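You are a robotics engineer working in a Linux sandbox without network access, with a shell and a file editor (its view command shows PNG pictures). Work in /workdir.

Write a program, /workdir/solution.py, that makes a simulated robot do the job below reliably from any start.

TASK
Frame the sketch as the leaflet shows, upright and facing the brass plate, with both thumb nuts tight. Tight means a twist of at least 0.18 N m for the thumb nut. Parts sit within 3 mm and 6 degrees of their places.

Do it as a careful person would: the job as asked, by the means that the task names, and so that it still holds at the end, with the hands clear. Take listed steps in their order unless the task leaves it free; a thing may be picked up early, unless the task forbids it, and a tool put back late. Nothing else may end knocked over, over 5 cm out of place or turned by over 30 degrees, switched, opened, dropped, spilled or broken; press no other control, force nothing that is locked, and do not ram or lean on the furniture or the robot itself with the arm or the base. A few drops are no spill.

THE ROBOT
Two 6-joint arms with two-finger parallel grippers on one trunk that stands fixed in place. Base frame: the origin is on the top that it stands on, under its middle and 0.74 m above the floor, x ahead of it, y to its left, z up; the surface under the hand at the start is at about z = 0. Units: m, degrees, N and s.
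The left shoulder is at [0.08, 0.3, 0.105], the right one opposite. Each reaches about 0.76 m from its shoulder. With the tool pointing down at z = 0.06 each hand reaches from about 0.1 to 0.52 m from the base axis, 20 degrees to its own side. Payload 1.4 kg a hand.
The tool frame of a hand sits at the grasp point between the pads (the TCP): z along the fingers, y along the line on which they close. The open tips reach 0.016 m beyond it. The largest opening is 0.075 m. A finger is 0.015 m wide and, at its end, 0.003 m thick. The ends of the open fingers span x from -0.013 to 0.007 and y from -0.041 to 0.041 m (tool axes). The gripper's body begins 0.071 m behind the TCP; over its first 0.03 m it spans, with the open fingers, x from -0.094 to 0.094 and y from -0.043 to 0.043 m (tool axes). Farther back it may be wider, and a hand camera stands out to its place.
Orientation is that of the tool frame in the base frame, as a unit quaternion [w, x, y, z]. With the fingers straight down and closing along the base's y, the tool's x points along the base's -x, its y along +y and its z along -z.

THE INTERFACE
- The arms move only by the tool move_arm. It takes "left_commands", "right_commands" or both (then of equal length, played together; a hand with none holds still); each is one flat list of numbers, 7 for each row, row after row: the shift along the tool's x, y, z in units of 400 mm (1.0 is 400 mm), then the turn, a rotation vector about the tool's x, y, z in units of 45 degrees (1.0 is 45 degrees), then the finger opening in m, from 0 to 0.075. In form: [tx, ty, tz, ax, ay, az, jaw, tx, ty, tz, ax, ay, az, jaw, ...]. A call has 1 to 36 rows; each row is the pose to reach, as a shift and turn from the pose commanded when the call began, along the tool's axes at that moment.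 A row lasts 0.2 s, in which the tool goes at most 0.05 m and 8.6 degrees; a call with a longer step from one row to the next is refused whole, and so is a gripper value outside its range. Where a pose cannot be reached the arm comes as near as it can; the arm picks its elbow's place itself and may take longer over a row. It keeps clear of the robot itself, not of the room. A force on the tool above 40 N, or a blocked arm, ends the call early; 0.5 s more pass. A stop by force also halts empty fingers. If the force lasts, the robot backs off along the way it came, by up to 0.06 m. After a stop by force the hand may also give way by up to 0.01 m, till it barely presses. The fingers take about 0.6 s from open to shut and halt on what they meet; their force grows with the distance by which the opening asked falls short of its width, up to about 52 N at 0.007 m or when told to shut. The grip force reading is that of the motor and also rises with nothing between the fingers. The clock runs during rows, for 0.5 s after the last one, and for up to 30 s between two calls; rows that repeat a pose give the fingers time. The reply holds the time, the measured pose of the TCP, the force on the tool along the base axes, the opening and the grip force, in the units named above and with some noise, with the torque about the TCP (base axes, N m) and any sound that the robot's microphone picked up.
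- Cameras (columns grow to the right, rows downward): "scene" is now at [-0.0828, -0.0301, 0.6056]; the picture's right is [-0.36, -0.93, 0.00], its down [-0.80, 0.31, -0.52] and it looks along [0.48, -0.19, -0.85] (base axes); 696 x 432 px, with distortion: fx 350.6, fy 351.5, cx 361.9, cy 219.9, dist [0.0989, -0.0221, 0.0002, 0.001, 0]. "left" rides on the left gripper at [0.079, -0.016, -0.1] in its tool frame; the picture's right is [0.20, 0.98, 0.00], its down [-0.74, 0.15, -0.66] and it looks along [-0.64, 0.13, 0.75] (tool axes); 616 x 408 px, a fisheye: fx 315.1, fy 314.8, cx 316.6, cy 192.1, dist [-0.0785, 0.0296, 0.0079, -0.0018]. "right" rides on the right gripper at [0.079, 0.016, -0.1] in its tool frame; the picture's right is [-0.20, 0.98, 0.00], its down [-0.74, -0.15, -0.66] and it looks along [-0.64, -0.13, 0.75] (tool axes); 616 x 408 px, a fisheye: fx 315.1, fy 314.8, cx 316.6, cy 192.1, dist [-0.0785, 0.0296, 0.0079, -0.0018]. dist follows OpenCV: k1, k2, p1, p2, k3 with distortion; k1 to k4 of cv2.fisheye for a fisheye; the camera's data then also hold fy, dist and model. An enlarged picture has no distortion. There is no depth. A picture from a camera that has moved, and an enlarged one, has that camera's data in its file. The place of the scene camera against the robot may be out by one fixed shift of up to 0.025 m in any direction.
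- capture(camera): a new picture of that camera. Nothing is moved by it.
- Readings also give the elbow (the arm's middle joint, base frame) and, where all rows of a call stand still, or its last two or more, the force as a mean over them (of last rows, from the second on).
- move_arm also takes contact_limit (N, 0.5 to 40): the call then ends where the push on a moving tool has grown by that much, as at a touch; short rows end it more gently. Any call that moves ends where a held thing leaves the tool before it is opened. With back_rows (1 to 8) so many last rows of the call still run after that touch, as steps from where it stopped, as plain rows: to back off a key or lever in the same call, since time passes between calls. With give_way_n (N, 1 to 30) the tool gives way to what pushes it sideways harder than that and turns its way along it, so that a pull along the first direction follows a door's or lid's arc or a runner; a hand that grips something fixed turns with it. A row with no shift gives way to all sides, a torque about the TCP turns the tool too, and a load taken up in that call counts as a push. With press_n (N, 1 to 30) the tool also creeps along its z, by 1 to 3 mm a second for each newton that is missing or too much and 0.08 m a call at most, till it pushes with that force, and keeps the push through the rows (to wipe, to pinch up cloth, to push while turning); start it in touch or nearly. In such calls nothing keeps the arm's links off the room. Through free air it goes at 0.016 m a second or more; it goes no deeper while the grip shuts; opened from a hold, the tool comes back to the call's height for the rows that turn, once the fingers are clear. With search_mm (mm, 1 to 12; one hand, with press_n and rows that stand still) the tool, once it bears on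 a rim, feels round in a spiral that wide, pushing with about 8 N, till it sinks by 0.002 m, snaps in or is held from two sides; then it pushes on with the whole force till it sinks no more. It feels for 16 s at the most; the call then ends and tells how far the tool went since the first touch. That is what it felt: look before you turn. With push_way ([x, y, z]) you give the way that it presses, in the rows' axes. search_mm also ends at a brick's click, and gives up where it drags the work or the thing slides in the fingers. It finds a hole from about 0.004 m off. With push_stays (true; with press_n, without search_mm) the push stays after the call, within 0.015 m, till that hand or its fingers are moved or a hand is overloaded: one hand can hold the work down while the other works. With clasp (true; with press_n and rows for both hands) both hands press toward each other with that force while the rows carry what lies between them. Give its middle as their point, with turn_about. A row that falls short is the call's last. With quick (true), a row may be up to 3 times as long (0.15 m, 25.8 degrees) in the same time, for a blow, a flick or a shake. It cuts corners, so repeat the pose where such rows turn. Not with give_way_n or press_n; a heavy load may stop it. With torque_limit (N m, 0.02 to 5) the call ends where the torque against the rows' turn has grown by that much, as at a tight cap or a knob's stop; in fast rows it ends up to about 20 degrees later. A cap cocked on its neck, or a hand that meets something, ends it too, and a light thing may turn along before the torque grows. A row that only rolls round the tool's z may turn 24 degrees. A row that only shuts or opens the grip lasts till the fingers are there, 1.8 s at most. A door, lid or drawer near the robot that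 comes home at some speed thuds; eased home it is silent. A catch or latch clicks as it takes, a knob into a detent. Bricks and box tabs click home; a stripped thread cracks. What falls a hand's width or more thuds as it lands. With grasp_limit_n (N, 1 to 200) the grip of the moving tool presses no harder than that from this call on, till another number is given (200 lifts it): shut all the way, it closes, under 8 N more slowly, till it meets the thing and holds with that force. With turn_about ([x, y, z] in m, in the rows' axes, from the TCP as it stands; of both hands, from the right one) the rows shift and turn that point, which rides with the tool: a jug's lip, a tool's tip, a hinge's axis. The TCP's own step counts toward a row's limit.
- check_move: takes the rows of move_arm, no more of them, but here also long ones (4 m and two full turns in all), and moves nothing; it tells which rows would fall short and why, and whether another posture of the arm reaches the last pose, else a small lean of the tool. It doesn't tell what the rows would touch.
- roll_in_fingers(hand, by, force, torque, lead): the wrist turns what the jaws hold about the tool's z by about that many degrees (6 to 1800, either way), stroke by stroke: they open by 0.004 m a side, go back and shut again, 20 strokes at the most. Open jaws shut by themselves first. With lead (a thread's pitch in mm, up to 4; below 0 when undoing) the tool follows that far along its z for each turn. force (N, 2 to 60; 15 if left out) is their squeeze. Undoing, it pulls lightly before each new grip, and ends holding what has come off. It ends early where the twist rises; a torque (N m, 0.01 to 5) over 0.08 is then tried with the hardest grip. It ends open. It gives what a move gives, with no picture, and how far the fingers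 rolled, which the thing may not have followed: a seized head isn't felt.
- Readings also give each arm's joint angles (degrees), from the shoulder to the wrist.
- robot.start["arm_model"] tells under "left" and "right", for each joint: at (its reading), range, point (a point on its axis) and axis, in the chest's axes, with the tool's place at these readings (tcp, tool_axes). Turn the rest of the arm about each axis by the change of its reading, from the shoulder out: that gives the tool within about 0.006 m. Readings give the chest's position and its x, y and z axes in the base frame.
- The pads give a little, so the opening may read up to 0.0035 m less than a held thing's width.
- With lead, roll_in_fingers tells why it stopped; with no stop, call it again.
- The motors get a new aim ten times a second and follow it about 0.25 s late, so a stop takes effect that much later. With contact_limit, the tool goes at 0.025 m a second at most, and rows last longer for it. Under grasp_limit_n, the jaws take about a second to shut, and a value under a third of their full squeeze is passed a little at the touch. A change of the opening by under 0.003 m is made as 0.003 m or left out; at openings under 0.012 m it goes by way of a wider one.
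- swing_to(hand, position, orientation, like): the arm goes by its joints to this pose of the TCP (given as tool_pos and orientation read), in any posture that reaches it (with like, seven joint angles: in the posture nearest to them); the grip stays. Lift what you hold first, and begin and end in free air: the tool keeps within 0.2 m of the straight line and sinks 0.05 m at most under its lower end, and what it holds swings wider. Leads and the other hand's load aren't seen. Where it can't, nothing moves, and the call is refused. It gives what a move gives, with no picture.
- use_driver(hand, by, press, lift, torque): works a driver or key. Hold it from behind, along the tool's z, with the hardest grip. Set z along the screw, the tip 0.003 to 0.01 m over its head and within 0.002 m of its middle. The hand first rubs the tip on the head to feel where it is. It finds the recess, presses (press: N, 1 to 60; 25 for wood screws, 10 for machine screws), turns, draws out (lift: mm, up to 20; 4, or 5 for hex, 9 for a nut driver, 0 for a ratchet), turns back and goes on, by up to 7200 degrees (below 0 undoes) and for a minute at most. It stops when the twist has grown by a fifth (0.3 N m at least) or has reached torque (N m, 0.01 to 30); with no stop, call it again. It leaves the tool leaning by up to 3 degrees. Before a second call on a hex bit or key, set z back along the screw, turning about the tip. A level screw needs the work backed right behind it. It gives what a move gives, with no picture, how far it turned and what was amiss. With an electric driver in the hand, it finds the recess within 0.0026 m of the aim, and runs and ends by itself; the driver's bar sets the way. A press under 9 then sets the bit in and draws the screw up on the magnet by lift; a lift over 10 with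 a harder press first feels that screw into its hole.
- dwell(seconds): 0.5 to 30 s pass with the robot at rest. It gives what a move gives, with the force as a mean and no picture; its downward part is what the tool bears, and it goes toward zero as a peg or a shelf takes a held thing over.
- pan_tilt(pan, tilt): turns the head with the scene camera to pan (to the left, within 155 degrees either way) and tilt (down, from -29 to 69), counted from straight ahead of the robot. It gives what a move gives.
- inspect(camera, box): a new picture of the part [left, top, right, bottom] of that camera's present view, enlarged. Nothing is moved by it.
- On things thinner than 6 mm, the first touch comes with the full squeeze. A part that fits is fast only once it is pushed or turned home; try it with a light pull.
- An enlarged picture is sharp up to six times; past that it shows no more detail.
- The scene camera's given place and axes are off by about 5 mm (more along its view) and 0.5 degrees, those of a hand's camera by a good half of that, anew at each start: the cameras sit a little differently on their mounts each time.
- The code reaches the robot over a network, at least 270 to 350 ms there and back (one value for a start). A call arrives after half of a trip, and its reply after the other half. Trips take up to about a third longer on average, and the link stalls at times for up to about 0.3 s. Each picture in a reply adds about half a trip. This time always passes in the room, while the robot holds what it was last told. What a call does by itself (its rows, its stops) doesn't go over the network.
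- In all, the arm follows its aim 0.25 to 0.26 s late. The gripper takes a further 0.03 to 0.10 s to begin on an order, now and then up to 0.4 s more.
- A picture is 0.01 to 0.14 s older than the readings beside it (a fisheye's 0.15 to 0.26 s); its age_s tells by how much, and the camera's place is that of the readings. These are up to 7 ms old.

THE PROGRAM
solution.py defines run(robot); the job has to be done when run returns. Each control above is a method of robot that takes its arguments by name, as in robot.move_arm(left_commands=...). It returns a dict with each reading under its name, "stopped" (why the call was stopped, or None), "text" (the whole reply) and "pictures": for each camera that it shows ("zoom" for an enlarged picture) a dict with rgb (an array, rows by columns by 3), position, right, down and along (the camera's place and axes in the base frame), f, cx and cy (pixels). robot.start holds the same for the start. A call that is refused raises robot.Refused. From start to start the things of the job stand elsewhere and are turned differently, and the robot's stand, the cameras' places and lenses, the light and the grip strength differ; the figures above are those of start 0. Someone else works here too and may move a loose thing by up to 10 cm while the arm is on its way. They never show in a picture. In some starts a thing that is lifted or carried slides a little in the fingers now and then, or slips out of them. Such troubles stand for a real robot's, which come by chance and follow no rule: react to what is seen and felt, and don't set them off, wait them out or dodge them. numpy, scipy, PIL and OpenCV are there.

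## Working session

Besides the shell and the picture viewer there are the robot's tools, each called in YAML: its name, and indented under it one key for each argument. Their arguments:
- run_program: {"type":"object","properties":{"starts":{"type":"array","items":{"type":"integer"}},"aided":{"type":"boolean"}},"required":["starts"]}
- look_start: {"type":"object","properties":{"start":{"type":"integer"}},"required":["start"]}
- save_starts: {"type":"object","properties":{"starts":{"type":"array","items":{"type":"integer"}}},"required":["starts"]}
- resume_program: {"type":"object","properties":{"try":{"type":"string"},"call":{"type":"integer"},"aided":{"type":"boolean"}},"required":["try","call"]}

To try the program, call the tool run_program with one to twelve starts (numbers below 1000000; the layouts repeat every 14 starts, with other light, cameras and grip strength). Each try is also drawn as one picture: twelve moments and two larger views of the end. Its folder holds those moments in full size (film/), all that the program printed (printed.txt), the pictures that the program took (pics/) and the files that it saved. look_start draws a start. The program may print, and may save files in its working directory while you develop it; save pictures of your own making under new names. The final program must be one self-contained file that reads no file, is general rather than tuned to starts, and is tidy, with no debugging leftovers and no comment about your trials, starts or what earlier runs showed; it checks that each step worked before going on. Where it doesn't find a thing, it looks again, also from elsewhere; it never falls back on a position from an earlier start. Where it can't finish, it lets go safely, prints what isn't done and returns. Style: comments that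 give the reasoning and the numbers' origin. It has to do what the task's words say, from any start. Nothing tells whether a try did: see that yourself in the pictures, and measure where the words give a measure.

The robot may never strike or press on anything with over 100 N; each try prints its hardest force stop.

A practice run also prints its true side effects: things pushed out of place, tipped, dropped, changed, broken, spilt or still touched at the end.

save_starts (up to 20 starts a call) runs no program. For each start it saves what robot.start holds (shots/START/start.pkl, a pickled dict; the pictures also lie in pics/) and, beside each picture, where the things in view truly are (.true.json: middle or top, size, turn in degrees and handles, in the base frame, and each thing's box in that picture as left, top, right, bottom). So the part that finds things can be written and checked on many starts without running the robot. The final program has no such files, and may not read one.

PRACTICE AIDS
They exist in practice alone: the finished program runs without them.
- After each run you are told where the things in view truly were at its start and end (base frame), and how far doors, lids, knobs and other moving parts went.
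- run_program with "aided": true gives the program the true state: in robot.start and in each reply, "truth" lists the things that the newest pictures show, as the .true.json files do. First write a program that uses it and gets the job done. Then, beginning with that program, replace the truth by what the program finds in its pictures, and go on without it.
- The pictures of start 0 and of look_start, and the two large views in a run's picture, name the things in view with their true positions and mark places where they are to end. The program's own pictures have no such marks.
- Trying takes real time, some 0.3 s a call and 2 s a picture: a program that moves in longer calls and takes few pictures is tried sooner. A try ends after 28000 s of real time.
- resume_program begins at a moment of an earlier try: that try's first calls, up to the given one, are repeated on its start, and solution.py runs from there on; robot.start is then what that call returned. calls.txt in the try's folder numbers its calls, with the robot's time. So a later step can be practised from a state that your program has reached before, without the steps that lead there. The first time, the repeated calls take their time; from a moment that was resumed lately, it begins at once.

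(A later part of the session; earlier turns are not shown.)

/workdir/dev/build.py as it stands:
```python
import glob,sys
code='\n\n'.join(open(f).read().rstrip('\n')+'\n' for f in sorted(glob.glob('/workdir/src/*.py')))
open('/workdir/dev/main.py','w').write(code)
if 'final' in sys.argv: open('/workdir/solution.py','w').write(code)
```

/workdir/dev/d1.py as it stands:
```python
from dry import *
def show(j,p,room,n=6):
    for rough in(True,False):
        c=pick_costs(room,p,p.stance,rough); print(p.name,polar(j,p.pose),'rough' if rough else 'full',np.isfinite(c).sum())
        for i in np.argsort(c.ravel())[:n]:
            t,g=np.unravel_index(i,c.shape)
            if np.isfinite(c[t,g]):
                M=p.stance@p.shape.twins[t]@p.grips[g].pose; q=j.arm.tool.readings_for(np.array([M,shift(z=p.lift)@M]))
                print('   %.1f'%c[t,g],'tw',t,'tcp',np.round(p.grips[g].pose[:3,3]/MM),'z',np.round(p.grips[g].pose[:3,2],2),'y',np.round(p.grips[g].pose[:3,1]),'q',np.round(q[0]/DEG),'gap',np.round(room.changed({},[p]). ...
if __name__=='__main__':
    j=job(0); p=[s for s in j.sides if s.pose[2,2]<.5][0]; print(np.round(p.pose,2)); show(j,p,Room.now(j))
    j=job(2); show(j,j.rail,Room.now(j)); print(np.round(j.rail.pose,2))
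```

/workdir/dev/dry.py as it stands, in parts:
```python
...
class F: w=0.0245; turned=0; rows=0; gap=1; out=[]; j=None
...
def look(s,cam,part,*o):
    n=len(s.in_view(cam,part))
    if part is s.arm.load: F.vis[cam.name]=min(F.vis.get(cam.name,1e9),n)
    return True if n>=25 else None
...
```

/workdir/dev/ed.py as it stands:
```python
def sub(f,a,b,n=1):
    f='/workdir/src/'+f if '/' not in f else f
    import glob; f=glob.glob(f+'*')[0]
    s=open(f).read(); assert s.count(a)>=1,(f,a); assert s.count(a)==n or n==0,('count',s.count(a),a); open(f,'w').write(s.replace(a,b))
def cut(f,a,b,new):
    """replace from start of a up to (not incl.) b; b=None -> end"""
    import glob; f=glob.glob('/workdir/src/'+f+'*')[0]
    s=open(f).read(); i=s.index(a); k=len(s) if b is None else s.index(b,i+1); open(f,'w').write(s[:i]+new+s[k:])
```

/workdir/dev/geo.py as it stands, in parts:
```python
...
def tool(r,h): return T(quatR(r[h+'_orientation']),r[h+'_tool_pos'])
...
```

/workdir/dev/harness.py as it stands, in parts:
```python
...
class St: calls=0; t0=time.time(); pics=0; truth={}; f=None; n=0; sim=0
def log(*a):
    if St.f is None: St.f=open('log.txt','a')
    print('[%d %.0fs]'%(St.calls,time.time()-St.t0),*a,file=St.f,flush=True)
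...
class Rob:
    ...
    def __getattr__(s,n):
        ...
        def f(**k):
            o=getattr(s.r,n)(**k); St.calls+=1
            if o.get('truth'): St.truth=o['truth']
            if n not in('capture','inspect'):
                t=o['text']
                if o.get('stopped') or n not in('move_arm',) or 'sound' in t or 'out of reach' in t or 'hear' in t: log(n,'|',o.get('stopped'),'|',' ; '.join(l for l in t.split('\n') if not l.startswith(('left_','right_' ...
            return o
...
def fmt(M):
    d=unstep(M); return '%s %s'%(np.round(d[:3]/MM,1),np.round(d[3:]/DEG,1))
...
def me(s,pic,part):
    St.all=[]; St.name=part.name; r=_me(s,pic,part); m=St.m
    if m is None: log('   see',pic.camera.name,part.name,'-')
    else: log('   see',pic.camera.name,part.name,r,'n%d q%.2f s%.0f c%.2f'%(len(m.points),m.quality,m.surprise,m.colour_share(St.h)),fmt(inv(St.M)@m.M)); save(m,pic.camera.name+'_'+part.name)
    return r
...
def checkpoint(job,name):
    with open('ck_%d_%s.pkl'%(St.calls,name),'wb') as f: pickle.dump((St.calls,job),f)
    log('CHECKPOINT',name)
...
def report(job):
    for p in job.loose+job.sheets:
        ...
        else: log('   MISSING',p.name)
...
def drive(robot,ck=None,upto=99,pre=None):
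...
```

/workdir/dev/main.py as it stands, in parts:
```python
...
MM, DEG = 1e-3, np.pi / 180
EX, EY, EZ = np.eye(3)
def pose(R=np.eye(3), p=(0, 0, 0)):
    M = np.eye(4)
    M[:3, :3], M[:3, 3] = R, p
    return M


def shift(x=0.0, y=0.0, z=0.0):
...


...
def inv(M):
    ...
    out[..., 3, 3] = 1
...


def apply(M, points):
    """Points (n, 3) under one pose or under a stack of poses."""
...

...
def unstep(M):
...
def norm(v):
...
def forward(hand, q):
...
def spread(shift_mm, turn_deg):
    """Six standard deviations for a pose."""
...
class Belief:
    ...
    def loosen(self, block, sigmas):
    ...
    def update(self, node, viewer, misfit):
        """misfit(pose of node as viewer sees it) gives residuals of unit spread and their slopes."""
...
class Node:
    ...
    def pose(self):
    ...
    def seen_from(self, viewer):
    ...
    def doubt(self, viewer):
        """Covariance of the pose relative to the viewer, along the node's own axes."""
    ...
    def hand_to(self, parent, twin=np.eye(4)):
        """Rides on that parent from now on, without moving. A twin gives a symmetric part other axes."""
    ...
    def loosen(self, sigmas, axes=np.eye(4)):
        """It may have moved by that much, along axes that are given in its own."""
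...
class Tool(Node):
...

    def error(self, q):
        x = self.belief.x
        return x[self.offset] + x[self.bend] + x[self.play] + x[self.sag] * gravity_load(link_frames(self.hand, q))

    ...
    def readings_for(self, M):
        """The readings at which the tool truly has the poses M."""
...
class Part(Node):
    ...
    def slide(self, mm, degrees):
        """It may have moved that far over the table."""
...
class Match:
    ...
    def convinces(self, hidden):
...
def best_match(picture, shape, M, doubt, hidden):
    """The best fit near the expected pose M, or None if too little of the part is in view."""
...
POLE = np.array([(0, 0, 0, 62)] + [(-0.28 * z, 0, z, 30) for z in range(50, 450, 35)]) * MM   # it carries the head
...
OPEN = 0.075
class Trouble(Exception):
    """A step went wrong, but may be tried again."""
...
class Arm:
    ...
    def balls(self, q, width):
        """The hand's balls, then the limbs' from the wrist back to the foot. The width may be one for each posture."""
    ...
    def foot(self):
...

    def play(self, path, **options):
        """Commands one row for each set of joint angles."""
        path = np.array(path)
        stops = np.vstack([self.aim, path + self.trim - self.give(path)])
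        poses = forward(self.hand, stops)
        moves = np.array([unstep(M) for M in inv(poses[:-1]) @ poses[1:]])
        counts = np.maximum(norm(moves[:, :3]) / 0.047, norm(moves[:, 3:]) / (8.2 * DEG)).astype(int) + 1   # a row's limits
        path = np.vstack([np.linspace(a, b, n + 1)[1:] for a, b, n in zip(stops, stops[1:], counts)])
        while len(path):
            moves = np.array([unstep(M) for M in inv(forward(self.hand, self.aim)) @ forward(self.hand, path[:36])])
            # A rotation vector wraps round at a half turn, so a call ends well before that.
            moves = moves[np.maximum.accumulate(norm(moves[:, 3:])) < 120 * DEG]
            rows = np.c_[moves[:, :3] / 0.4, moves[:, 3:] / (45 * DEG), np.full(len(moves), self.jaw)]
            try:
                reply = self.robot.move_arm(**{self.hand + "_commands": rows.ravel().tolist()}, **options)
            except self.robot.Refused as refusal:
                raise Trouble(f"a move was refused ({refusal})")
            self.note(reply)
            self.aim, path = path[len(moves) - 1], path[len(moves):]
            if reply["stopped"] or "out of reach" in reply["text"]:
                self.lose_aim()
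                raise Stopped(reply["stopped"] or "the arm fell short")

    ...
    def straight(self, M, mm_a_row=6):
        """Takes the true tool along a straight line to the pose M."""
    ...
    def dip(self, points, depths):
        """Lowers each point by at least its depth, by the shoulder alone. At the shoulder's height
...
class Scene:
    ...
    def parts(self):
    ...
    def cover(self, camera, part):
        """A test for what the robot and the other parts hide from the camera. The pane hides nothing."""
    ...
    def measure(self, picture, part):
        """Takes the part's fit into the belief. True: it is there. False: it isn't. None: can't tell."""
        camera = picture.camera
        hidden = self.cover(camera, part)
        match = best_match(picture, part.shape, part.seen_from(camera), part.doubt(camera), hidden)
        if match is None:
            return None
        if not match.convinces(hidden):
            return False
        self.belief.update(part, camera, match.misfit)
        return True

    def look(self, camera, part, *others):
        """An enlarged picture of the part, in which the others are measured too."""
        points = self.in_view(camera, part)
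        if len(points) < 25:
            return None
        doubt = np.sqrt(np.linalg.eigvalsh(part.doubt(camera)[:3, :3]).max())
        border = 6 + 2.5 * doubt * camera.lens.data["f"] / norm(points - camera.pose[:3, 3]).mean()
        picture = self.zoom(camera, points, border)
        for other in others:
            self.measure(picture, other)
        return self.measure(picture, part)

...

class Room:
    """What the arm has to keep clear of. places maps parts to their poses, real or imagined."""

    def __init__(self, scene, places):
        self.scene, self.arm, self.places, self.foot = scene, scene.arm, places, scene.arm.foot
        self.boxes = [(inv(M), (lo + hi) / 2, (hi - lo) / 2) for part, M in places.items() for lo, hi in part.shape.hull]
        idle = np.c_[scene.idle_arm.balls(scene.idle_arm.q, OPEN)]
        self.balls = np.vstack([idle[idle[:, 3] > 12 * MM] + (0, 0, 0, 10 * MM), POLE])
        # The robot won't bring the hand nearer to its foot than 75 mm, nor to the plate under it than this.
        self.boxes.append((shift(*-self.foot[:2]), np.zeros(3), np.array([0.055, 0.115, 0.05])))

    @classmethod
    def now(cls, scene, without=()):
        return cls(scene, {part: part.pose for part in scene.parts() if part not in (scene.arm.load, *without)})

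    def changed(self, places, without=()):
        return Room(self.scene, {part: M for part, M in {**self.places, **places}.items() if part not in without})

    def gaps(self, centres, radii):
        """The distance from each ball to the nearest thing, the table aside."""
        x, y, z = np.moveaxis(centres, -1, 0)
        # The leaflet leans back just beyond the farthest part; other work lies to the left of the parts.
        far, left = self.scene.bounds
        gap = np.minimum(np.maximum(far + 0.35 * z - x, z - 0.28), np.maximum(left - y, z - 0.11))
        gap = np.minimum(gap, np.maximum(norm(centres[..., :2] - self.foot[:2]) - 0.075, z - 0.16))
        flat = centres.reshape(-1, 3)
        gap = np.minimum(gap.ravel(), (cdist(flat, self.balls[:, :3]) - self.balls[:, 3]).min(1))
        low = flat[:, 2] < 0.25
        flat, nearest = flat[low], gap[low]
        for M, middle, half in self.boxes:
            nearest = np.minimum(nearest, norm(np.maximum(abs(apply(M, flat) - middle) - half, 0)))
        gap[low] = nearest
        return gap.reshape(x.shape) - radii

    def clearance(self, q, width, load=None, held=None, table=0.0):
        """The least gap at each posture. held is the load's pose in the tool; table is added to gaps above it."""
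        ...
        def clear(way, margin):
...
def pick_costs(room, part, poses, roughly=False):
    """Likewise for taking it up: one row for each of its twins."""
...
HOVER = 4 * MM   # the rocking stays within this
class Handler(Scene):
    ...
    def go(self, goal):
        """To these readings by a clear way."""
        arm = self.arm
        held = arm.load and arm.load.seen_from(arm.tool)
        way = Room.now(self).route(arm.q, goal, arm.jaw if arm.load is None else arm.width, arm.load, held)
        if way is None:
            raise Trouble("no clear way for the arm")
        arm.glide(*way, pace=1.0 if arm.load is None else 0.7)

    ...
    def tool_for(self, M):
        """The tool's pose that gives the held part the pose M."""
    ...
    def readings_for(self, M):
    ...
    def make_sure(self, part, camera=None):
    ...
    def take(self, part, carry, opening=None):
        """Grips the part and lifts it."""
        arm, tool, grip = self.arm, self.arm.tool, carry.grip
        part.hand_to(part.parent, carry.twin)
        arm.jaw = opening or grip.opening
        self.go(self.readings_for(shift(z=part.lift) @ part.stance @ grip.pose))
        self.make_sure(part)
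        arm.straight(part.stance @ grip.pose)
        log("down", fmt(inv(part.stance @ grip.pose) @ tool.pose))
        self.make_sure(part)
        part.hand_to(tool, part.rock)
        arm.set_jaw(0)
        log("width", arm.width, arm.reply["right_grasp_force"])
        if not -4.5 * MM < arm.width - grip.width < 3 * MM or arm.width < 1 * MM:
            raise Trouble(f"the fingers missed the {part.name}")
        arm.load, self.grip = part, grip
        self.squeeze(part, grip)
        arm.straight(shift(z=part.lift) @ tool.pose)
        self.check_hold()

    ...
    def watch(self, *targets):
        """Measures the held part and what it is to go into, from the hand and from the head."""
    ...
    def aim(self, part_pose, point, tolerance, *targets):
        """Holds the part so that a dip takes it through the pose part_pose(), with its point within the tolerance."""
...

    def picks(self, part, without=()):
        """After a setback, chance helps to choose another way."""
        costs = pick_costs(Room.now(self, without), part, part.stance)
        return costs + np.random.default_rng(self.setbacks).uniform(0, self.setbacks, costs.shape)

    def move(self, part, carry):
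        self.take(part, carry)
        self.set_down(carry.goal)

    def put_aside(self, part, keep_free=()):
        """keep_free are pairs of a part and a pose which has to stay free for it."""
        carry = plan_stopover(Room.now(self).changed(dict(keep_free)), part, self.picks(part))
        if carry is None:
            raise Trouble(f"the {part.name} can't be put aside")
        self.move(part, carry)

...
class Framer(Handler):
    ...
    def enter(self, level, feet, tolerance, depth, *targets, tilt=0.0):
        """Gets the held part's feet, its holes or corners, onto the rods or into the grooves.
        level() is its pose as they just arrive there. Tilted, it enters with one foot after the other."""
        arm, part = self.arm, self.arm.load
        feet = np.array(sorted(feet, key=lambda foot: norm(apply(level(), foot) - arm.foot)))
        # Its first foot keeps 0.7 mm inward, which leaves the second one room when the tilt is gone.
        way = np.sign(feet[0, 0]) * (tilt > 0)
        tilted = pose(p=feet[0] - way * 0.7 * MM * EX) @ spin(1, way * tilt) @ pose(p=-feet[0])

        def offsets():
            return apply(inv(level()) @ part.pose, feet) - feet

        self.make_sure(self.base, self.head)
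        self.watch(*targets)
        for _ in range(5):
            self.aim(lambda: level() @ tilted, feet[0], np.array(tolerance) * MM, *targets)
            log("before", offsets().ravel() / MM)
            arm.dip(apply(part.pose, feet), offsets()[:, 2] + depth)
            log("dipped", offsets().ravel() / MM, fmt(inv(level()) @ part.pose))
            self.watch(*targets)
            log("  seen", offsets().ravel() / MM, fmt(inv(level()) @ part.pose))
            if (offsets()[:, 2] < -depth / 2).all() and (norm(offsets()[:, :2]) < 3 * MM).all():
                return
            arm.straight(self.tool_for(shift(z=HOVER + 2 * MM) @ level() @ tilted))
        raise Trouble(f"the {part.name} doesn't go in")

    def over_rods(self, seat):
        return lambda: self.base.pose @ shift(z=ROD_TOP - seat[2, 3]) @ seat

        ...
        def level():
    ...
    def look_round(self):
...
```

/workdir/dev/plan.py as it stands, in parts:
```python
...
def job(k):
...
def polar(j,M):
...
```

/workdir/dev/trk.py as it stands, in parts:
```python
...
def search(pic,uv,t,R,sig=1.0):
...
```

View /tmp/a.png

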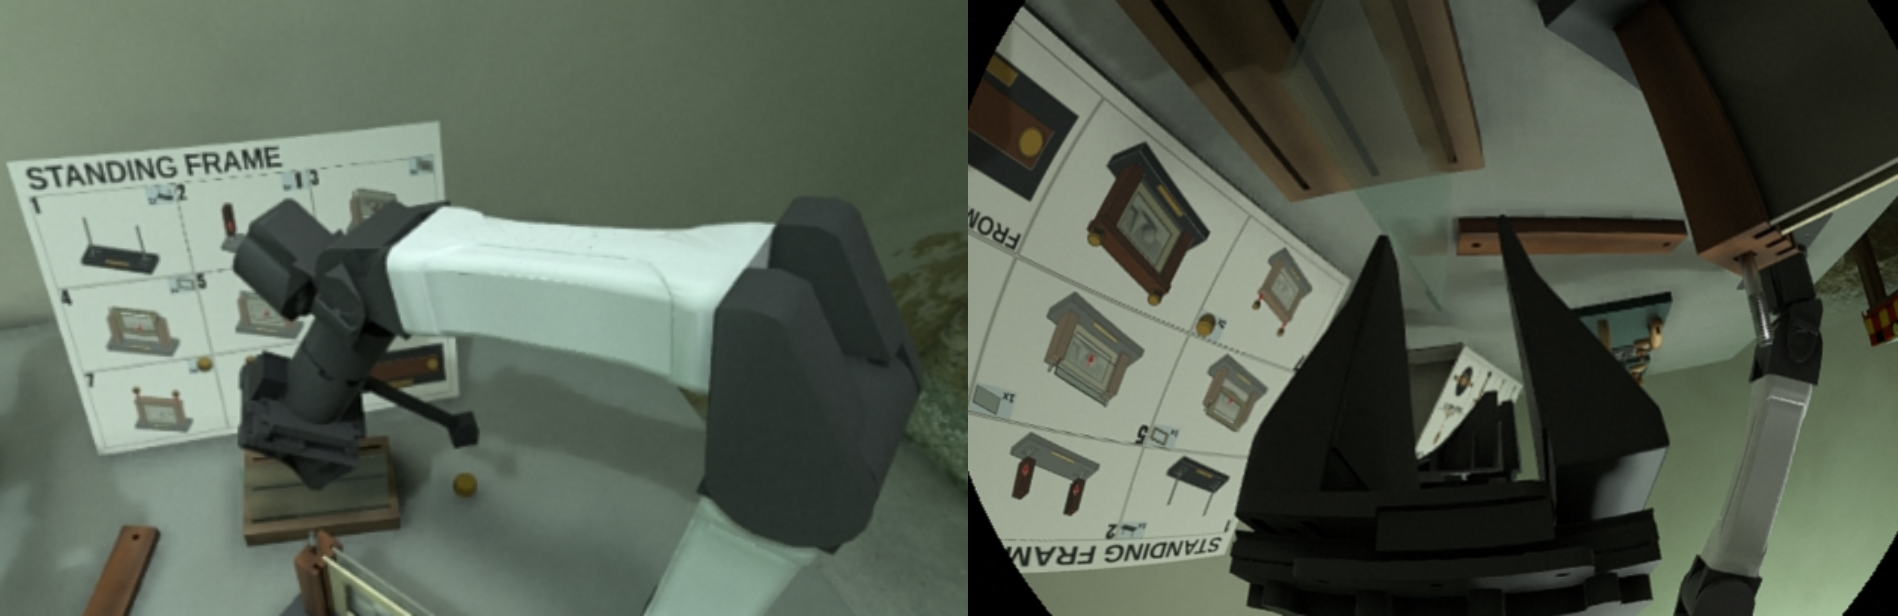

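```bash
cd /workdir; python - <<'E'
import sys; sys.path.insert(0,'dev')
from ed import *
cut('60','''        hidden = self.cover(camera, part)
        match = best_match(picture, part.shape, part.seen_from(camera), part.doubt(camera), hidden)
        if match is None:''','    def look(self','''        hidden, M, doubt = self.cover(camera, part), part.seen_from(camera), part.doubt(camera)
        match = best_match(picture, part.shape, M, doubt, hidden)
        if match is None:
            return None
        if match.quality < 0.7 and len(match.points) > 50:
            # A far better fit a little way off shows that the belief was too sure of itself.
            wider = best_match(picture, part.shape, M, doubt + np.diag(spread(2, 0.8) ** 2), hidden)
            if wider and wider.quality > max(match.quality + 0.15, 0.7):
                match = wider
                self.arm.tool.unsettle()
                part.slide(1, 0.7)
        if not match.convinces(hidden):
            return False
        # A short piece of edge fits in many places, so it counts only if it fits very well.
        if match.quality > 0.5 + 8 / len(match.points):
            self.belief.update(part, camera, match.misfit)
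        return True

''')
sub('30','''    def error(self, q):''','''    def unsettle(self):
        self.belief.loosen(self.bend, 2 * self.BEND)

    def error(self, q):''')
cut('80','''        self.go(self.readings_for(shift(z=part.lift) @ part.stance @ grip.pose))''','''        part.hand_to(tool, part.rock)''','''
        def above():
            return shift(z=part.lift) @ pose((part.stance @ grip.pose)[:3, :3], (part.pose @ grip.pose)[:3, 3])

        self.go(self.readings_for(above()))
        self.make_sure(part)
        if abs((inv(above()) @ tool.pose)[1, 3]) > 3 * MM:
            arm.straight(above())
        arm.straight(part.stance @ grip.pose)
        log("down", fmt(inv(part.stance @ grip.pose) @ tool.pose))
        self.make_sure(part)
        if norm((inv(part.stance @ grip.pose) @ tool.pose)[:3, 3]) > 8 * MM:
            raise Trouble(f"the fingers didn't get down to the {part.name}")
''')
cut('90','''        self.make_sure(self.base, self.head)
        self.watch(*targets)
        for _ in range(5):''','    def over_rods','''        def touching(foot):
            row = np.r_[EZ, np.cross(foot, EZ)][None] / (0.5 * MM)
            rim = inv(level()) @ self.base.pose
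            return lambda M: (apply(rim @ M, [foot])[:, 2] / (0.5 * MM), row)

        self.make_sure(self.base, self.head)
        self.watch(*targets)
        for aside in np.array([(0, 0, 0), (0, 0, 0), EY, -EY, EX, -EX]) * tolerance * 2 * MM:
            self.aim(lambda: level() @ shift(*aside) @ tilted, feet[0], np.array(tolerance) * MM, *targets)
            log("before", offsets().ravel() / MM)
            arm.dip(apply(part.pose, feet), offsets()[:, 2] + depth)
            log("dipped", offsets().ravel() / MM, fmt(inv(level()) @ part.pose))
            self.watch(*targets)
            log("  seen", offsets().ravel() / MM, fmt(inv(level()) @ part.pose))
            if (offsets()[:, 2] < -depth / 2).all() and (norm(offsets()[:, :2]) < 3 * MM).all():
                return
            # A foot that rests on the rim tells its height, and so its distance from the head's camera.
            heights = abs(offsets()[:, 2])
            if heights.min() < depth / 2:
                arm.tool.unsettle()
                self.belief.update(part, self.base, touching(feet[heights.argmin()]))
                log("  touch", offsets().ravel() / MM)
            arm.straight(self.tool_for(shift(z=HOVER + 2 * MM) @ level() @ tilted))
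        raise Trouble(f"the {part.name} doesn't go in")

''')
sub('/workdir/dev/harness.py',"    if m is None: log('   see'","    if len(St.all)>1: log('   WIDER',pic.camera.name,part.name,['q%.2f n%d'%(a.quality,len(a.points)) for a in St.all])\n    if m is None: log('   see'")
E
python dev/build.py; cat > solution.py <<'E'
import sys; sys.path.insert(0,'/workdir/dev')
from harness import *
def run(robot): drive(robot)
E
cat dev/dryall; cat dev/dry.py; dev/dryall 2>&1 | tail -60
```

```text
#!/bin/bash
cd /workdir; export OMP_NUM_THREADS=1 OPENBLAS_NUM_THREADS=1; (python dev/dry.py 0 1 2 3 4 5 6 > /tmp/o1 2>&1 & python dev/dry.py 7 8 9 10 11 12 13 >/tmp/o2 2>&1; wait); cat /tmp/o1 /tmp/o2
"""dry run of the whole plan: ideal arm, no pictures"""
from plan import *
class F: w=0.0245; turned=0; rows=0; gap=1; out=[]; j=None
def play(s,path,**o):
    path=np.array(path); F.rows+=len(path)
    if len(path)>1 and range_left(path).min()<-2*DEG: F.out.append('RANGE%.0f'%(range_left(path).min()/DEG))
    if s.jaw==0 and s.load is None: F.turned+=abs(path[-1][5]-s.q[5])
    s.tool.q=path[-1].copy(); s.aim=s.q+s.trim-s.give(s.q); s.width=max(s.jaw,F.w if s.jaw==0 else 0)
    s.reply=dict(right_torque=[0,0,0.3 if F.turned>37 else 0],right_grasp_force=0)
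Arm.play=play; Arm.settle=lambda s,q,joints=6:play(s,[q]*36)
def look(s,cam,part,*o):
    n=len(s.in_view(cam,part))
    if part is s.arm.load: F.vis[cam.name]=min(F.vis.get(cam.name,1e9),n)
    return True if n>=25 else None
Scene.look=look; Handler.take_stock=lambda s:None
_take=Handler.take
def take(s,part,carry):
    F.w=carry.grip.width; F.out.append('take %s c%.1f'%(part.name,carry.cost)); _take(s,part,carry)
Handler.take=take
_sd=Handler.set_down
def sd(s,goal): F.out.append('down '+polar(s,goal)); _sd(s,goal)
Handler.set_down=sd
def lg(*a):
    if a[0]=='stroke': F.out.append('stroke %.0f'%a[1]); F.turned=0; F.w=.0245
    if a[0]=='TROUBLE': F.out.append('TROUBLE '+str(a[1]))
main.log=lg; main.print=lambda *a:None
def run(j,k):
    F.rows=0; t=time.time(); res=[]
    for name,*st in j.steps():
        F.out=[]; F.vis={}
        try: j.attempt(*st)
        except Unfinished as e: res.append('[%s: %s !!!%s]'%(name,', '.join(F.out[:6]),e)); break
        res.append('[%s%s]'%(', '.join(F.out).replace('take ','').replace('thumb ','').replace('top ',''),' v%d'%F.vis['scene'] if F.vis.get('scene',999)<60 else ''))
    print(k,' '.join(res),'rows',F.rows,'%.0fs'%(time.time()-t),flush=True)
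if __name__=='__main__':
  for k in map(int,sys.argv[1:]):
    try: run(job(k),k)
    except Exception: print(k,F.out,traceback.format_exc()[-700:])
0 [side c16.1, down r254 az-25 turn98, base c1.6, down r290 az54 turn204] [side c2.8] [side c3.9, down r270 az-24 turn210, side c0.6] [sketch c2.0] [mount c2.0] [pane c0.2] [rail c1.5] [nut c2.6 v33] [stroke 135] [nut c2.7 v0] [stroke 155] rows 3828 21s
1 [] [side c1.0] [side c3.2, down r270 az0 turn270, side c0.6] [sketch c2.8] [mount c2.8] [pane c1.0] [rail c2.0] [nut c2.6 v13] [stroke 170] [nut c4.6 v2] [stroke 170] rows 3559 13s
2 [nut c3.8, down r410 az80 turn0, base c1.6, down r290 az66 turn156] [side c1.7, down r305 az-8 turn330, side c0.9] [side c2.1, down r270 az-8 turn150, side c0.6 v11] [sketch c1.9] [mount c1.9] [pane c0.1] [rail c3.1, down r270 az-32 turn30, rail c2.1] [nut c2.6] [stroke 150] [nut c2.6 v0] [stroke 170] rows 4216 19s
3 [base c1.6, down r275 az48 turn216] [side c1.1] [side c3.5, down r270 az-56 turn270, side c1.3] [sketch c5.4] [mount c3.7] [pane c1.1] [rail c1.0] [nut c2.6 v22] [stroke 165] [nut c2.7 v0] [stroke 170] rows 3667 14s
4 [base c1.6, down r290 az66 turn204] [side c2.7, down r270 az24 turn330, side c0.9] [side c6.5, down r235 az-80 turn120, side c0.9] [sketch c4.7] [mount c4.5] [pane c3.3] [rail c0.9] [nut c2.6 v22] [stroke 155] [nut c2.6 v0] [stroke 170] rows 4126 17s
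5 [rail c5.3, down r235 az-64 turn60, base c2.6, down r260 az72 turn156] [side c1.9, down r305 az-24 turn60, side c1.0] [side c2.6, down r270 az0 turn210, side c1.0 v0] [sketch c2.0] [mount c2.0] [pane c0.2] [rail c0.9] [nut c4.1 v30] [stroke 170] [second thumb nut: TROUBLE the thumb nut is out of reach, TROUBLE the thumb nut is out of reach, TROUBLE the thumb nut is out of reach, TROUBLE the thumb nut is out of reach, TROUBLE the thumb nut is out of reach, TROUBLE the thumb nut is out of reach !!!too many setbacks] rows 3338 31s
6 [rail c4.5, down r270 az-48 turn60, base c3.3, down r290 az60 turn204] [side c1.3] [side c0.7] [sketch c2.0] [mount c2.0] [pane c0.2] [rail c1.4] [nut c2.8 v28] [stroke 130] [nut c4.2 v0] [stroke 150] rows 3835 13s
7 [base c1.0, down r305 az72 turn204] [side c0.8] [side c0.2] [sketch c1.9] [mount c1.9] [pane c0.1] [rail c5.1] [nut c2.6 v0] [stroke 155] [nut c2.7 v0] [stroke 170] rows 3624 17s
8 [base c1.7, down r275 az66 turn156] [side c0.8] [side c1.6, down r305 az-8 turn150, side c0.6 v28] [sketch c2.0] [mount c2.0] [pane c0.2] [rail c2.9] [nut c2.6] [stroke 170] [nut c2.6 v0] [stroke 170] rows 3712 15s
9 [base c4.4, down r305 az66 turn168] [side c2.3, down r305 az-40 turn30, side c0.9] [side c2.8, down r305 az-40 turn210, side c0.1] [sketch c3.8] [mount c2.4] [pane c0.2] [rail c0.9] [nut c2.6] [stroke 130] [nut c2.6 v0] [stroke 170] rows 3918 18s
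10 [] [side c1.6] [second side: TROUBLE the side is out of reach, TROUBLE the side is out of reach, TROUBLE the side is out of reach, TROUBLE the side is out of reach, TROUBLE the side is out of reach, TROUBLE the side is out of reach !!!too many setbacks] rows 672 49s
11 [rail c3.8, down r270 az72 turn360, base c1.5, down r275 az48 turn204] [side c1.4, down r270 az-24 turn90, side c0.7] [side c0.5] [sketch c2.1] [mount c2.0] [pane c0.3] [rail c0.9] [nut c2.5 v47] [stroke 170] [nut c2.6 v1] [stroke 170] rows 3873 18s
12 [side c1.8, down r270 az-56 turn0, base c1.5, down r260 az54 turn216] [side c0.9] [side c3.9, down r270 az-56 turn240, side c1.8] [sketch c2.3] [mount c2.2] [pane c0.4] [rail c1.1] [nut c2.6 v8] [stroke 170] [nut c2.8 v0] [stroke 170] rows 3890 13s
13 [base c1.6, down r290 az60 turn204] [side c0.9] [side c1.5, down r305 az-16 turn210, side c0.5] [sketch c2.1] [mount c2.1] [pane c0.3] [rail c1.0] [nut c2.6 v26] [stroke 160] [nut c2.6 v0] [stroke 170] rows 3664 9s
```

```bash
cd /workdir; cat dev/plan.py dev/d2.py | head -70; python - <<'E'
import sys; sys.path.insert(0,'/workdir/dev')
from plan import *
for k in range(14):
    j=job(k); print(k,[(p.name[:5],polar(j,p.pose), 'L' if abs(p.pose[2,2])<.5 else '') for p in j.sides+j.nuts+[j.rail]])
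E
```

```text
from cand import *
FIX={2:(201,-331,18),3:(429,-372,50),6:(219,-386,120),10:(129,-394,55),11:(171,-445,64)}
TB={2:(167,-143),3:(219,-157),6:(202,-179),10:(159,-2),11:(384,-453)}
def job(k):
    j=load(RUNS[k])
    if k in FIX:
        d=j.base.pose[:2,3]-np.array(TB[k])*MM; x,y,a=FIX[k]
        j.sides[1].put(j.table,on_table(x*MM+d[0],y*MM+d[1],a*DEG),spread(1,1))
    j.set_bounds(); return j
def polar(j,M):
    v=M[:2,3]-j.arm.foot[:2]; az=heading(v); return 'r%.0f az%.0f turn%.0f'%(norm(v)/MM,az/DEG,((heading(M[:3,0])-az)/DEG)%360)
if __name__=='__main__':
  for k in map(int,sys.argv[1:]):
    j=job(k); t=time.time(); L=[]; main.log=lambda *a:L.append(a)
    site,moved=plan_site(j)
    print(k,'base',polar(j,j.base.pose),'->',site is not None and polar(j,site),[p.name for p in moved],L and L[-1][1:4],'pick %.1f'%pick_costs(Room.now(j),j.base,j.base.pose).min(),'%.0fs'%(time.time()-t),flush=True)
from d1 import *
def who(j,room,q,w):
    c,r=j.arm.balls(q,w); c,r=c[:-5],r[:-5]; o={'table':(c[:,2]-r).min()+6*MM,'fixed':Room(j,{}).gaps(c,r).min()}
    i=Room(j,{}).gaps(c,r).argmin(); o['at']=np.round(c[i]/MM),r[i]
    for p,M in room.places.items():
        g=min((norm(np.maximum(abs(apply(inv(M),c)-(lo+hi)/2)-(hi-lo)/2,0))-r).min() for lo,hi in p.shape.hull)
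        if g<.02: o[p.name]=g
    return {k:(round(v/MM) if k!='at' else v) for k,v in o.items()}
if __name__=='__main__':
    j=job(0); p=[s for s in j.sides if s.pose[2,2]<.5][0]; room=Room.now(j,[p])
    c=pick_costs(room,p,p.stance,True)
    for i in np.argsort(c.ravel())[:38:2]:
        t,g=np.unravel_index(i,c.shape); M=p.stance@p.shape.twins[t]@p.grips[g].pose; q=j.arm.tool.readings_for(M)
        print('%.1f'%c[t,g],t,np.round(M[:3,3]/MM),np.round(M[:3,2],2),np.round(M[:3,0],2),who(j,room,q,.046))
0 [('side', 'r146 az65 turn62', 'L'), ('side', 'r190 az-50 turn338', ''), ('thumb', 'r316 az1 turn46', ''), ('thumb', 'r205 az71 turn338', ''), ('top r', 'r432 az72 turn101', '')]
1 [('side', 'r154 az49 turn71', ''), ('side', 'r230 az-43 turn334', ''), ('thumb', 'r372 az4 turn45', ''), ('thumb', 'r247 az-23 turn75', ''), ('top r', 'r442 az65 turn39', '')]
2 [('side', 'r312 az-1 turn259', ''), ('side', 'r146 az-12 turn30', ''), ('thumb', 'r284 az15 turn25', ''), ('thumb', 'r347 az68 turn345', ''), ('top r', 'r507 az63 turn95', '')]
3 [('side', 'r175 az-5 turn175', ''), ('side', 'r374 az-11 turn61', ''), ('thumb', 'r280 az-13 turn53', ''), ('thumb', 'r262 az-28 turn70', ''), ('top r', 'r437 az63 turn89', '')]
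4 [('side', 'r375 az12 turn207', ''), ('side', 'r116 az-117 turn321', ''), ('thumb', 'r296 az-40 turn81', ''), ('thumb', 'r161 az-41 turn88', ''), ('top r', 'r382 az46 turn69', '')]
5 [('side', 'r251 az50 turn345', ''), ('side', 'r332 az-34 turn168', ''), ('thumb', 'r372 az-11 turn56', ''), ('thumb', 'r105 az-53 turn109', ''), ('top r', 'r413 az60 turn303', '')]
6 [('side', 'r241 az-14 turn287', ''), ('side', 'r190 az-28 turn148', ''), ('thumb', 'r321 az-11 turn52', ''), ('thumb', 'r177 az75 turn334', ''), ('top r', 'r389 az63 turn316', '')]
7 [('side', 'r178 az12 turn140', ''), ('side', 'r355 az-4 turn9', ''), ('thumb', 'r262 az39 turn0', ''), ('thumb', 'r137 az-47 turn90', ''), ('top r', 'r493 az56 turn83', '')]
8 [('side', 'r306 az-0 turn35', ''), ('side', 'r371 az9 turn6', ''), ('thumb', 'r236 az6 turn34', ''), ('thumb', 'r179 az-1 turn46', ''), ('top r', 'r491 az66 turn106', '')]
9 [('side', 'r362 az-12 turn164', ''), ('side', 'r178 az-4 turn348', ''), ('thumb', 'r239 az13 turn25', ''), ('thumb', 'r250 az-21 turn59', ''), ('top r', 'r320 az49 turn4', '')]
10 [('side', 'r203 az-52 turn43', ''), ('side', 'r121 az-53 turn108', ''), ('thumb', 'r202 az4 turn37', ''), ('thumb', 'r252 az-28 turn84', ''), ('top r', 'r351 az47 turn35', '')]
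11 [('side', 'r216 az-31 turn118', ''), ('side', 'r184 az-55 turn119', ''), ('thumb', 'r284 az-44 turn93', ''), ('thumb', 'r159 az19 turn32', ''), ('top r', 'r184 az69 turn312', '')]
12 [('side', 'r165 az73 turn110', ''), ('side', 'r296 az57 turn56', ''), ('thumb', 'r298 az5 turn45', ''), ('thumb', 'r234 az-31 turn71', ''), ('top r', 'r399 az74 turn306', '')]
13 [('side', 'r269 az-5 turn344', ''), ('side', 'r335 az-13 turn339', ''), ('thumb', 'r220 az4 turn42', ''), ('thumb', 'r225 az80 turn322', ''), ('top r', 'r466 az66 turn97', '')]
```

```bash
cd /workdir; python - <<'E'
import sys; sys.path.insert(0,'dev')
from ed import *
cut('70','class Room:','    def gaps','''class Room:
    """What the arm has to keep clear of. places maps parts to their poses, real or imagined.
    The robot itself keeps the hand off its foot, mostly by less than the usual berth."""

    def __init__(self, scene, places, berth=0.02):
        self.scene, self.arm, self.places, self.berth, self.foot = scene, scene.arm, places, berth, scene.arm.foot
        self.boxes = [(inv(M), (lo + hi) / 2, (hi - lo) / 2) for part, M in places.items() for lo, hi in part.shape.hull]
        idle = np.c_[scene.idle_arm.balls(scene.idle_arm.q, OPEN)]
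        self.balls = np.vstack([idle[idle[:, 3] > 12 * MM] + (0, 0, 0, 10 * MM), POLE])

    @classmethod
    def now(cls, scene, without=(), berth=0.02):
        return cls(scene, {part: part.pose for part in scene.parts() if part not in (scene.arm.load, *without)}, berth)

    def changed(self, places, without=()):
        return Room(self.scene, {part: M for part, M in {**self.places, **places}.items() if part not in without}, self.berth)

''')
sub('70','''        gap = np.minimum(gap, np.maximum(norm(centres[..., :2] - self.foot[:2]) - 0.075, z - 0.16))
''','''        off = centres - self.foot * (1, 1, 0)
        column, plate = np.maximum(norm(off[..., :2]) - 0.058, z - 0.16), norm(np.maximum(abs(off) - (0.046, 0.11, 0.016), 0))
        gap = np.minimum(gap, np.minimum(column, plate) - self.berth)
''')
sub('80','way = Room.now(self).route','way = Room.now(self, berth=0).route')
cut('80','    def picks(self','    def move(self','''    def picks(self, part, without=()):
        """The pick_costs for a part where it is. Near its foot, the robot is asked whether it would go there."""
        costs, roomy = (pick_costs(Room.now(self, without, berth), part, part.stance) for berth in (-0.004, 0.035))
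        inward = (self.arm.foot - part.pose[:3, 3]) * (1, 1, 0)
        stance = shift(*inward / norm(inward) * 3 * MM) @ part.stance   # with some room for errors
        doubtful = sorted(zip(*np.nonzero(np.isfinite(costs) & ~np.isfinite(roomy))), key=costs.__getitem__)
        for n, (twin, grip) in enumerate(doubtful):
            hand = stance @ part.shape.twins[twin] @ part.grips[grip].pose
            fine = n < 80 and self.arm.would_reach([shift(z=part.lift) @ hand, hand], part.grips[grip].opening)
            costs[twin, grip] += 1 if fine else np.inf
        log("asked", part.name, len(doubtful), sum(np.isfinite(costs[i]) for i in doubtful), costs.min())
        # After a setback, chance helps to choose another way.
        return costs + np.random.default_rng(self.setbacks).uniform(0, self.setbacks, costs.shape)

''')
sub('50','''    def play(self, path''','''    def rows(self, path, jaw):
        """The rows of move_arm for these joint angles. They end before the rotation vector would wrap round."""
        moves = np.array([unstep(M) for M in inv(forward(self.hand, self.aim)) @ forward(self.hand, path[:36])])
        moves = moves[np.maximum.accumulate(norm(moves[:, 3:])) < 120 * DEG]
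        return np.c_[moves[:, :3] / 0.4, moves[:, 3:] / (45 * DEG), np.full(len(moves), jaw)]

    def would_reach(self, poses, jaw):
        stops = np.vstack([self.aim, self.tool.readings_for(np.array(poses))])
        path = np.vstack([np.linspace(a, b, 13)[1:] for a, b in zip(stops, stops[1:])])
        moves = np.array([unstep(M) for M in inv(forward(self.hand, self.aim)) @ forward(self.hand, path)])
        rows = np.c_[moves[:, :3] / 0.4, moves[:, 3:] / (45 * DEG), np.full(len(moves), jaw)]
        try:
            return "fall short" not in self.robot.check_move(**{self.hand + "_commands": rows.ravel().tolist()})["text"]
        except self.robot.Refused as refusal:
            log("check refused", refusal)
            return False

    def play(self, path''')
cut('50','    def rows(self','    def would_reach','')
sub('/workdir/dev/harness.py',"if n not in('capture','inspect'):","if n not in('capture','inspect','check_move'):")
sub('/workdir/dev/dry.py',"def look(s,cam","Arm.would_reach=lambda s,poses,jaw:Room(F.j,{},0.003).clearance(s.tool.readings_for(np.array(poses)),jaw,table=1).min()>0\ndef look(s,cam")
sub('/workdir/dev/dry.py',"    F.rows=0; t=","    F.j=j; F.rows=0; t=")
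E
python dev/build.py; cat > solution.py <<'E'
import sys; sys.path.insert(0,'/workdir/dev')
from harness import *
def run(robot):
    j=Framer(Rob(robot)); j.look_round(); j.done=0; report(j); checkpoint(j,'survey')
    import re,collections
    texts=collections.Counter(); r=j.arm.robot
    class W:
        Refused=robot.Refused
        def check_move(s,**k):
            o=robot.check_move(**k); m=re.search(r'short: row (\d+).*\(row \d+: ([^;]*)',o['text']); texts[m.groups() if m else 'ok']+=1; return o
    j.arm.robot=W()
    for p in j.loose:
        if p.grips and p.found: texts.clear(); j.picks(p); log(texts)
E
python dev/dry.py 0 5 10
```

```text
0 [side c7.4, down r305 az-24 turn330, base c1.6, down r290 az54 turn204] [side c0.9] [side c1.9, down r270 az-48 turn210, side c0.6] [sketch c2.0] [mount c2.0] [pane c0.2] [rail c2.5] [nut c2.6 v33] [stroke 135] [nut c2.7 v0] [stroke 155] rows 3868 16s
5 [rail c5.3, down r235 az-48 turn90, base c3.0, down r305 az66 turn156] [side c2.3, down r270 az-0 turn60, side c1.0] [side c1.8, down r270 az0 turn240, side c0.4 v27] [sketch c2.0] [mount c2.0] [pane c0.2] [rail c0.9] [nut c4.1] [stroke 140] [second thumb nut: TROUBLE the thumb nut is out of reach, TROUBLE the thumb nut is out of reach, TROUBLE the thumb nut is out of reach, TROUBLE the thumb nut is out of reach, TROUBLE the thumb nut is out of reach, TROUBLE the thumb nut is out of reach !!!too many setbacks] rows 3417 30s
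10 [] [side c1.6] [second side: TROUBLE the side is out of reach, TROUBLE the side is out of reach, TROUBLE the side is out of reach, TROUBLE the side is out of reach, TROUBLE the side is out of reach, TROUBLE the side is out of reach !!!too many setbacks] rows 673 48s
```

run_program:
  starts: [5,10,4]
  aided: true

```text
start 5: the program ran to its end; ended at 64 s after 55 calls; force stops 0; side effects: none; picture: runs/034_start5/film.png
truly, at the start (base frame, m): frame base middle [0.241, -0.283, 0.073], turned 177.0 degrees; frame side middle [0.33, -0.489, 0.051], turned 134.0 degrees; frame side middle [0.216, -0.111, 0.051], turned 35.0 degrees; ball and cone sketch middle [0.383, -0.116, 0.053], turned -81.0 degrees; window mount middle [0.343, -0.122, 0.053], turned -81.0 degrees; acrylic pane middle [0.304, -0.129, 0.053], turned -81.0 degrees; top rail middle [0.26, 0.055, 0.007], turned 3.0 degrees; thumb nut middle [0.421, -0.37, 0.009], turned 178.0 degrees; manikin chest middle [0.351, 0.31, 0.05], turned -90.0 degrees; manikin forearm middle [0.281, 0.277, 0.052], turned -90.0 degrees; manikin forearm middle [0.281, 0.347, 0.052], turned -90.0 degrees; manikin thigh middle [0.351, 0.425, 0.05], turned -90.0 degrees; peg board middle [0.283, 0.35, 0.021], turned -90.0 degrees; manikin shin middle [0.288, 0.425, 0.05], turned -90.0 degrees; manikin upper arm middle [0.213, 0.313, 0.033], turned -90.0 degrees; sheet rack middle [0.341, -0.122, 0.012], turned -81.0 degrees
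truly, at the end (base frame, m): frame base middle [0.241, -0.283, 0.073], turned 177.0 degrees; frame side middle [0.33, -0.489, 0.051], turned 134.0 degrees; ball and cone sketch middle [0.383, -0.116, 0.053], turned -81.0 degrees; window mount middle [0.343, -0.122, 0.053], turned -81.0 degrees; acrylic pane middle [0.304, -0.129, 0.053], turned -81.0 degrees; top rail middle [0.26, 0.055, 0.007], turned 3.0 degrees; manikin chest middle [0.351, 0.31, 0.05], turned -90.0 degrees; manikin forearm middle [0.281, 0.277, 0.052], turned -90.0 degrees; manikin forearm middle [0.281, 0.347, 0.052], turned -90.0 degrees; manikin thigh middle [0.351, 0.425, 0.05], turned -90.0 degrees; peg board middle [0.283, 0.35, 0.021], turned -90.0 degrees; manikin shin middle [0.288, 0.425, 0.05], turned -90.0 degrees; manikin upper arm middle [0.213, 0.313, 0.033], turned -90.0 degrees; manikin leaflet middle [0.569, 0.54, 0.133], turned -90.0 degrees; manikin stand middle [0.25, 0.54, 0.086], turned -90.0 degrees; manikin thigh middle [0.351, 0.655, 0.05], turned -90.0 degrees

start 10: the program ran to its end; ended at 55 s after 56 calls; force stops 0; side effects: none; picture: runs/034_start10/film.png
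truly, at the start (base frame, m): frame base middle [0.159, -0.002, 0.073], turned -68.0 degrees; frame side middle [0.129, -0.394, 0.051], turned 55.0 degrees; frame side middle [0.179, -0.459, 0.051], turned -10.0 degrees; ball and cone sketch middle [0.403, -0.247, 0.053], turned -85.0 degrees; window mount middle [0.368, -0.25, 0.053], turned -85.0 degrees; acrylic pane middle [0.328, -0.253, 0.053], turned -85.0 degrees; top rail middle [0.292, -0.04, 0.007], turned -98.0 degrees; thumb nut middle [0.255, -0.284, 0.009], turned 93.0 degrees; thumb nut middle [0.278, -0.416, 0.009], turned 83.0 degrees; manikin chest middle [0.351, 0.26, 0.05], turned -90.0 degrees; manikin thigh middle [0.351, 0.375, 0.05], turned -90.0 degrees; sheet rack middle [0.366, -0.25, 0.012], turned -85.0 degrees; manikin forearm middle [0.281, 0.297, 0.052], turned -90.0 degrees; manikin forearm middle [0.281, 0.227, 0.052], turned -90.0 degrees; manikin shin middle [0.288, 0.375, 0.05], turned -90.0 degrees; peg board middle [0.283, 0.3, 0.021], turned -90.0 degrees
truly, at the end (base frame, m): frame base middle [0.159, -0.002, 0.073], turned -68.0 degrees; frame side middle [0.129, -0.394, 0.051], turned 55.0 degrees; frame side middle [0.179, -0.459, 0.051], turned -10.0 degrees; ball and cone sketch middle [0.403, -0.247, 0.053], turned -85.0 degrees; window mount middle [0.368, -0.25, 0.053], turned -85.0 degrees; acrylic pane middle [0.328, -0.253, 0.053], turned -85.0 degrees; top rail middle [0.292, -0.04, 0.007], turned -98.0 degrees; thumb nut middle [0.255, -0.284, 0.009], turned 93.0 degrees; thumb nut middle [0.278, -0.416, 0.009], turned 83.0 degrees; manikin chest middle [0.351, 0.26, 0.05], turned -90.0 degrees; manikin thigh middle [0.351, 0.375, 0.05], turned -90.0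 degrees; manikin forearm middle [0.281, 0.297, 0.052], turned -90.0 degrees; manikin forearm middle [0.281, 0.227, 0.052], turned -90.0 degrees; manikin shin middle [0.288, 0.375, 0.05], turned -90.0 degrees; peg board middle [0.283, 0.3, 0.021], turned -90.0 degrees; manikin upper arm middle [0.213, 0.263, 0.033], turned -90.0 degrees

start 4: the program ran to its end; ended at 65 s after 78 calls; force stops 0; side effects: none; picture: runs/034_start4/film.png
truly, at the start (base frame, m): frame base middle [0.195, -0.215, 0.073], turned -91.0 degrees; frame side middle [0.004, -0.403, 0.051], turned -155.0 degrees; frame side middle [0.42, -0.218, 0.051], turned -141.0 degrees; ball and cone sketch middle [0.368, -0.342, 0.053], turned -89.0 degrees; window mount middle [0.328, -0.343, 0.053], turned -89.0 degrees; acrylic pane middle [0.288, -0.343, 0.053], turned -89.0 degrees; top rail middle [0.319, -0.024, 0.007], turned -65.0 degrees; thumb nut middle [0.282, -0.489, 0.009], turned 106.0 degrees; manikin thigh middle [0.351, 0.325, 0.05], turned -90.0 degrees; manikin chest middle [0.351, 0.21, 0.05], turned -90.0 degrees; manikin shin middle [0.288, 0.325, 0.05], turned -90.0 degrees; sheet rack middle [0.325, -0.343, 0.012], turned -89.0 degrees; manikin forearm middle [0.281, 0.247, 0.052], turned -90.0 degrees; peg board middle [0.283, 0.25, 0.021], turned -90.0 degrees; manikin forearm middle [0.281, 0.177, 0.052], turned -90.0 degrees; framing leaflet middle [0.589, -0.28, 0.133], turned -90.0 degrees
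truly, at the end (base frame, m): frame base middle [0.195, -0.215, 0.073], turned -91.0 degrees; frame side middle [0.004, -0.403, 0.051], turned -155.0 degrees; frame side middle [0.42, -0.218, 0.051], turned -141.0 degrees; ball and cone sketch middle [0.368, -0.342, 0.053], turned -89.0 degrees; window mount middle [0.328, -0.343, 0.053], turned -89.0 degrees; acrylic pane middle [0.288, -0.343, 0.053], turned -89.0 degrees; top rail middle [0.319, -0.024, 0.007], turned -65.0 degrees; thumb nut middle [0.282, -0.489, 0.009], turned 106.0 degrees; thumb nut middle [0.177, -0.399, 0.009], turned -54.0 degrees; manikin thigh middle [0.351, 0.325, 0.05], turned -90.0 degrees; manikin chest middle [0.351, 0.21, 0.05], turned -90.0 degrees; manikin shin middle [0.288, 0.325, 0.05], turned -90.0 degrees; manikin forearm middle [0.281, 0.247, 0.052], turned -90.0 degrees; sheet rack middle [0.325, -0.343, 0.012], turned -89.0 degrees; peg board middle [0.283, 0.25, 0.021], turned -90.0 degrees; manikin forearm middle [0.281, 0.177, 0.052], turned -90.0 degrees
```

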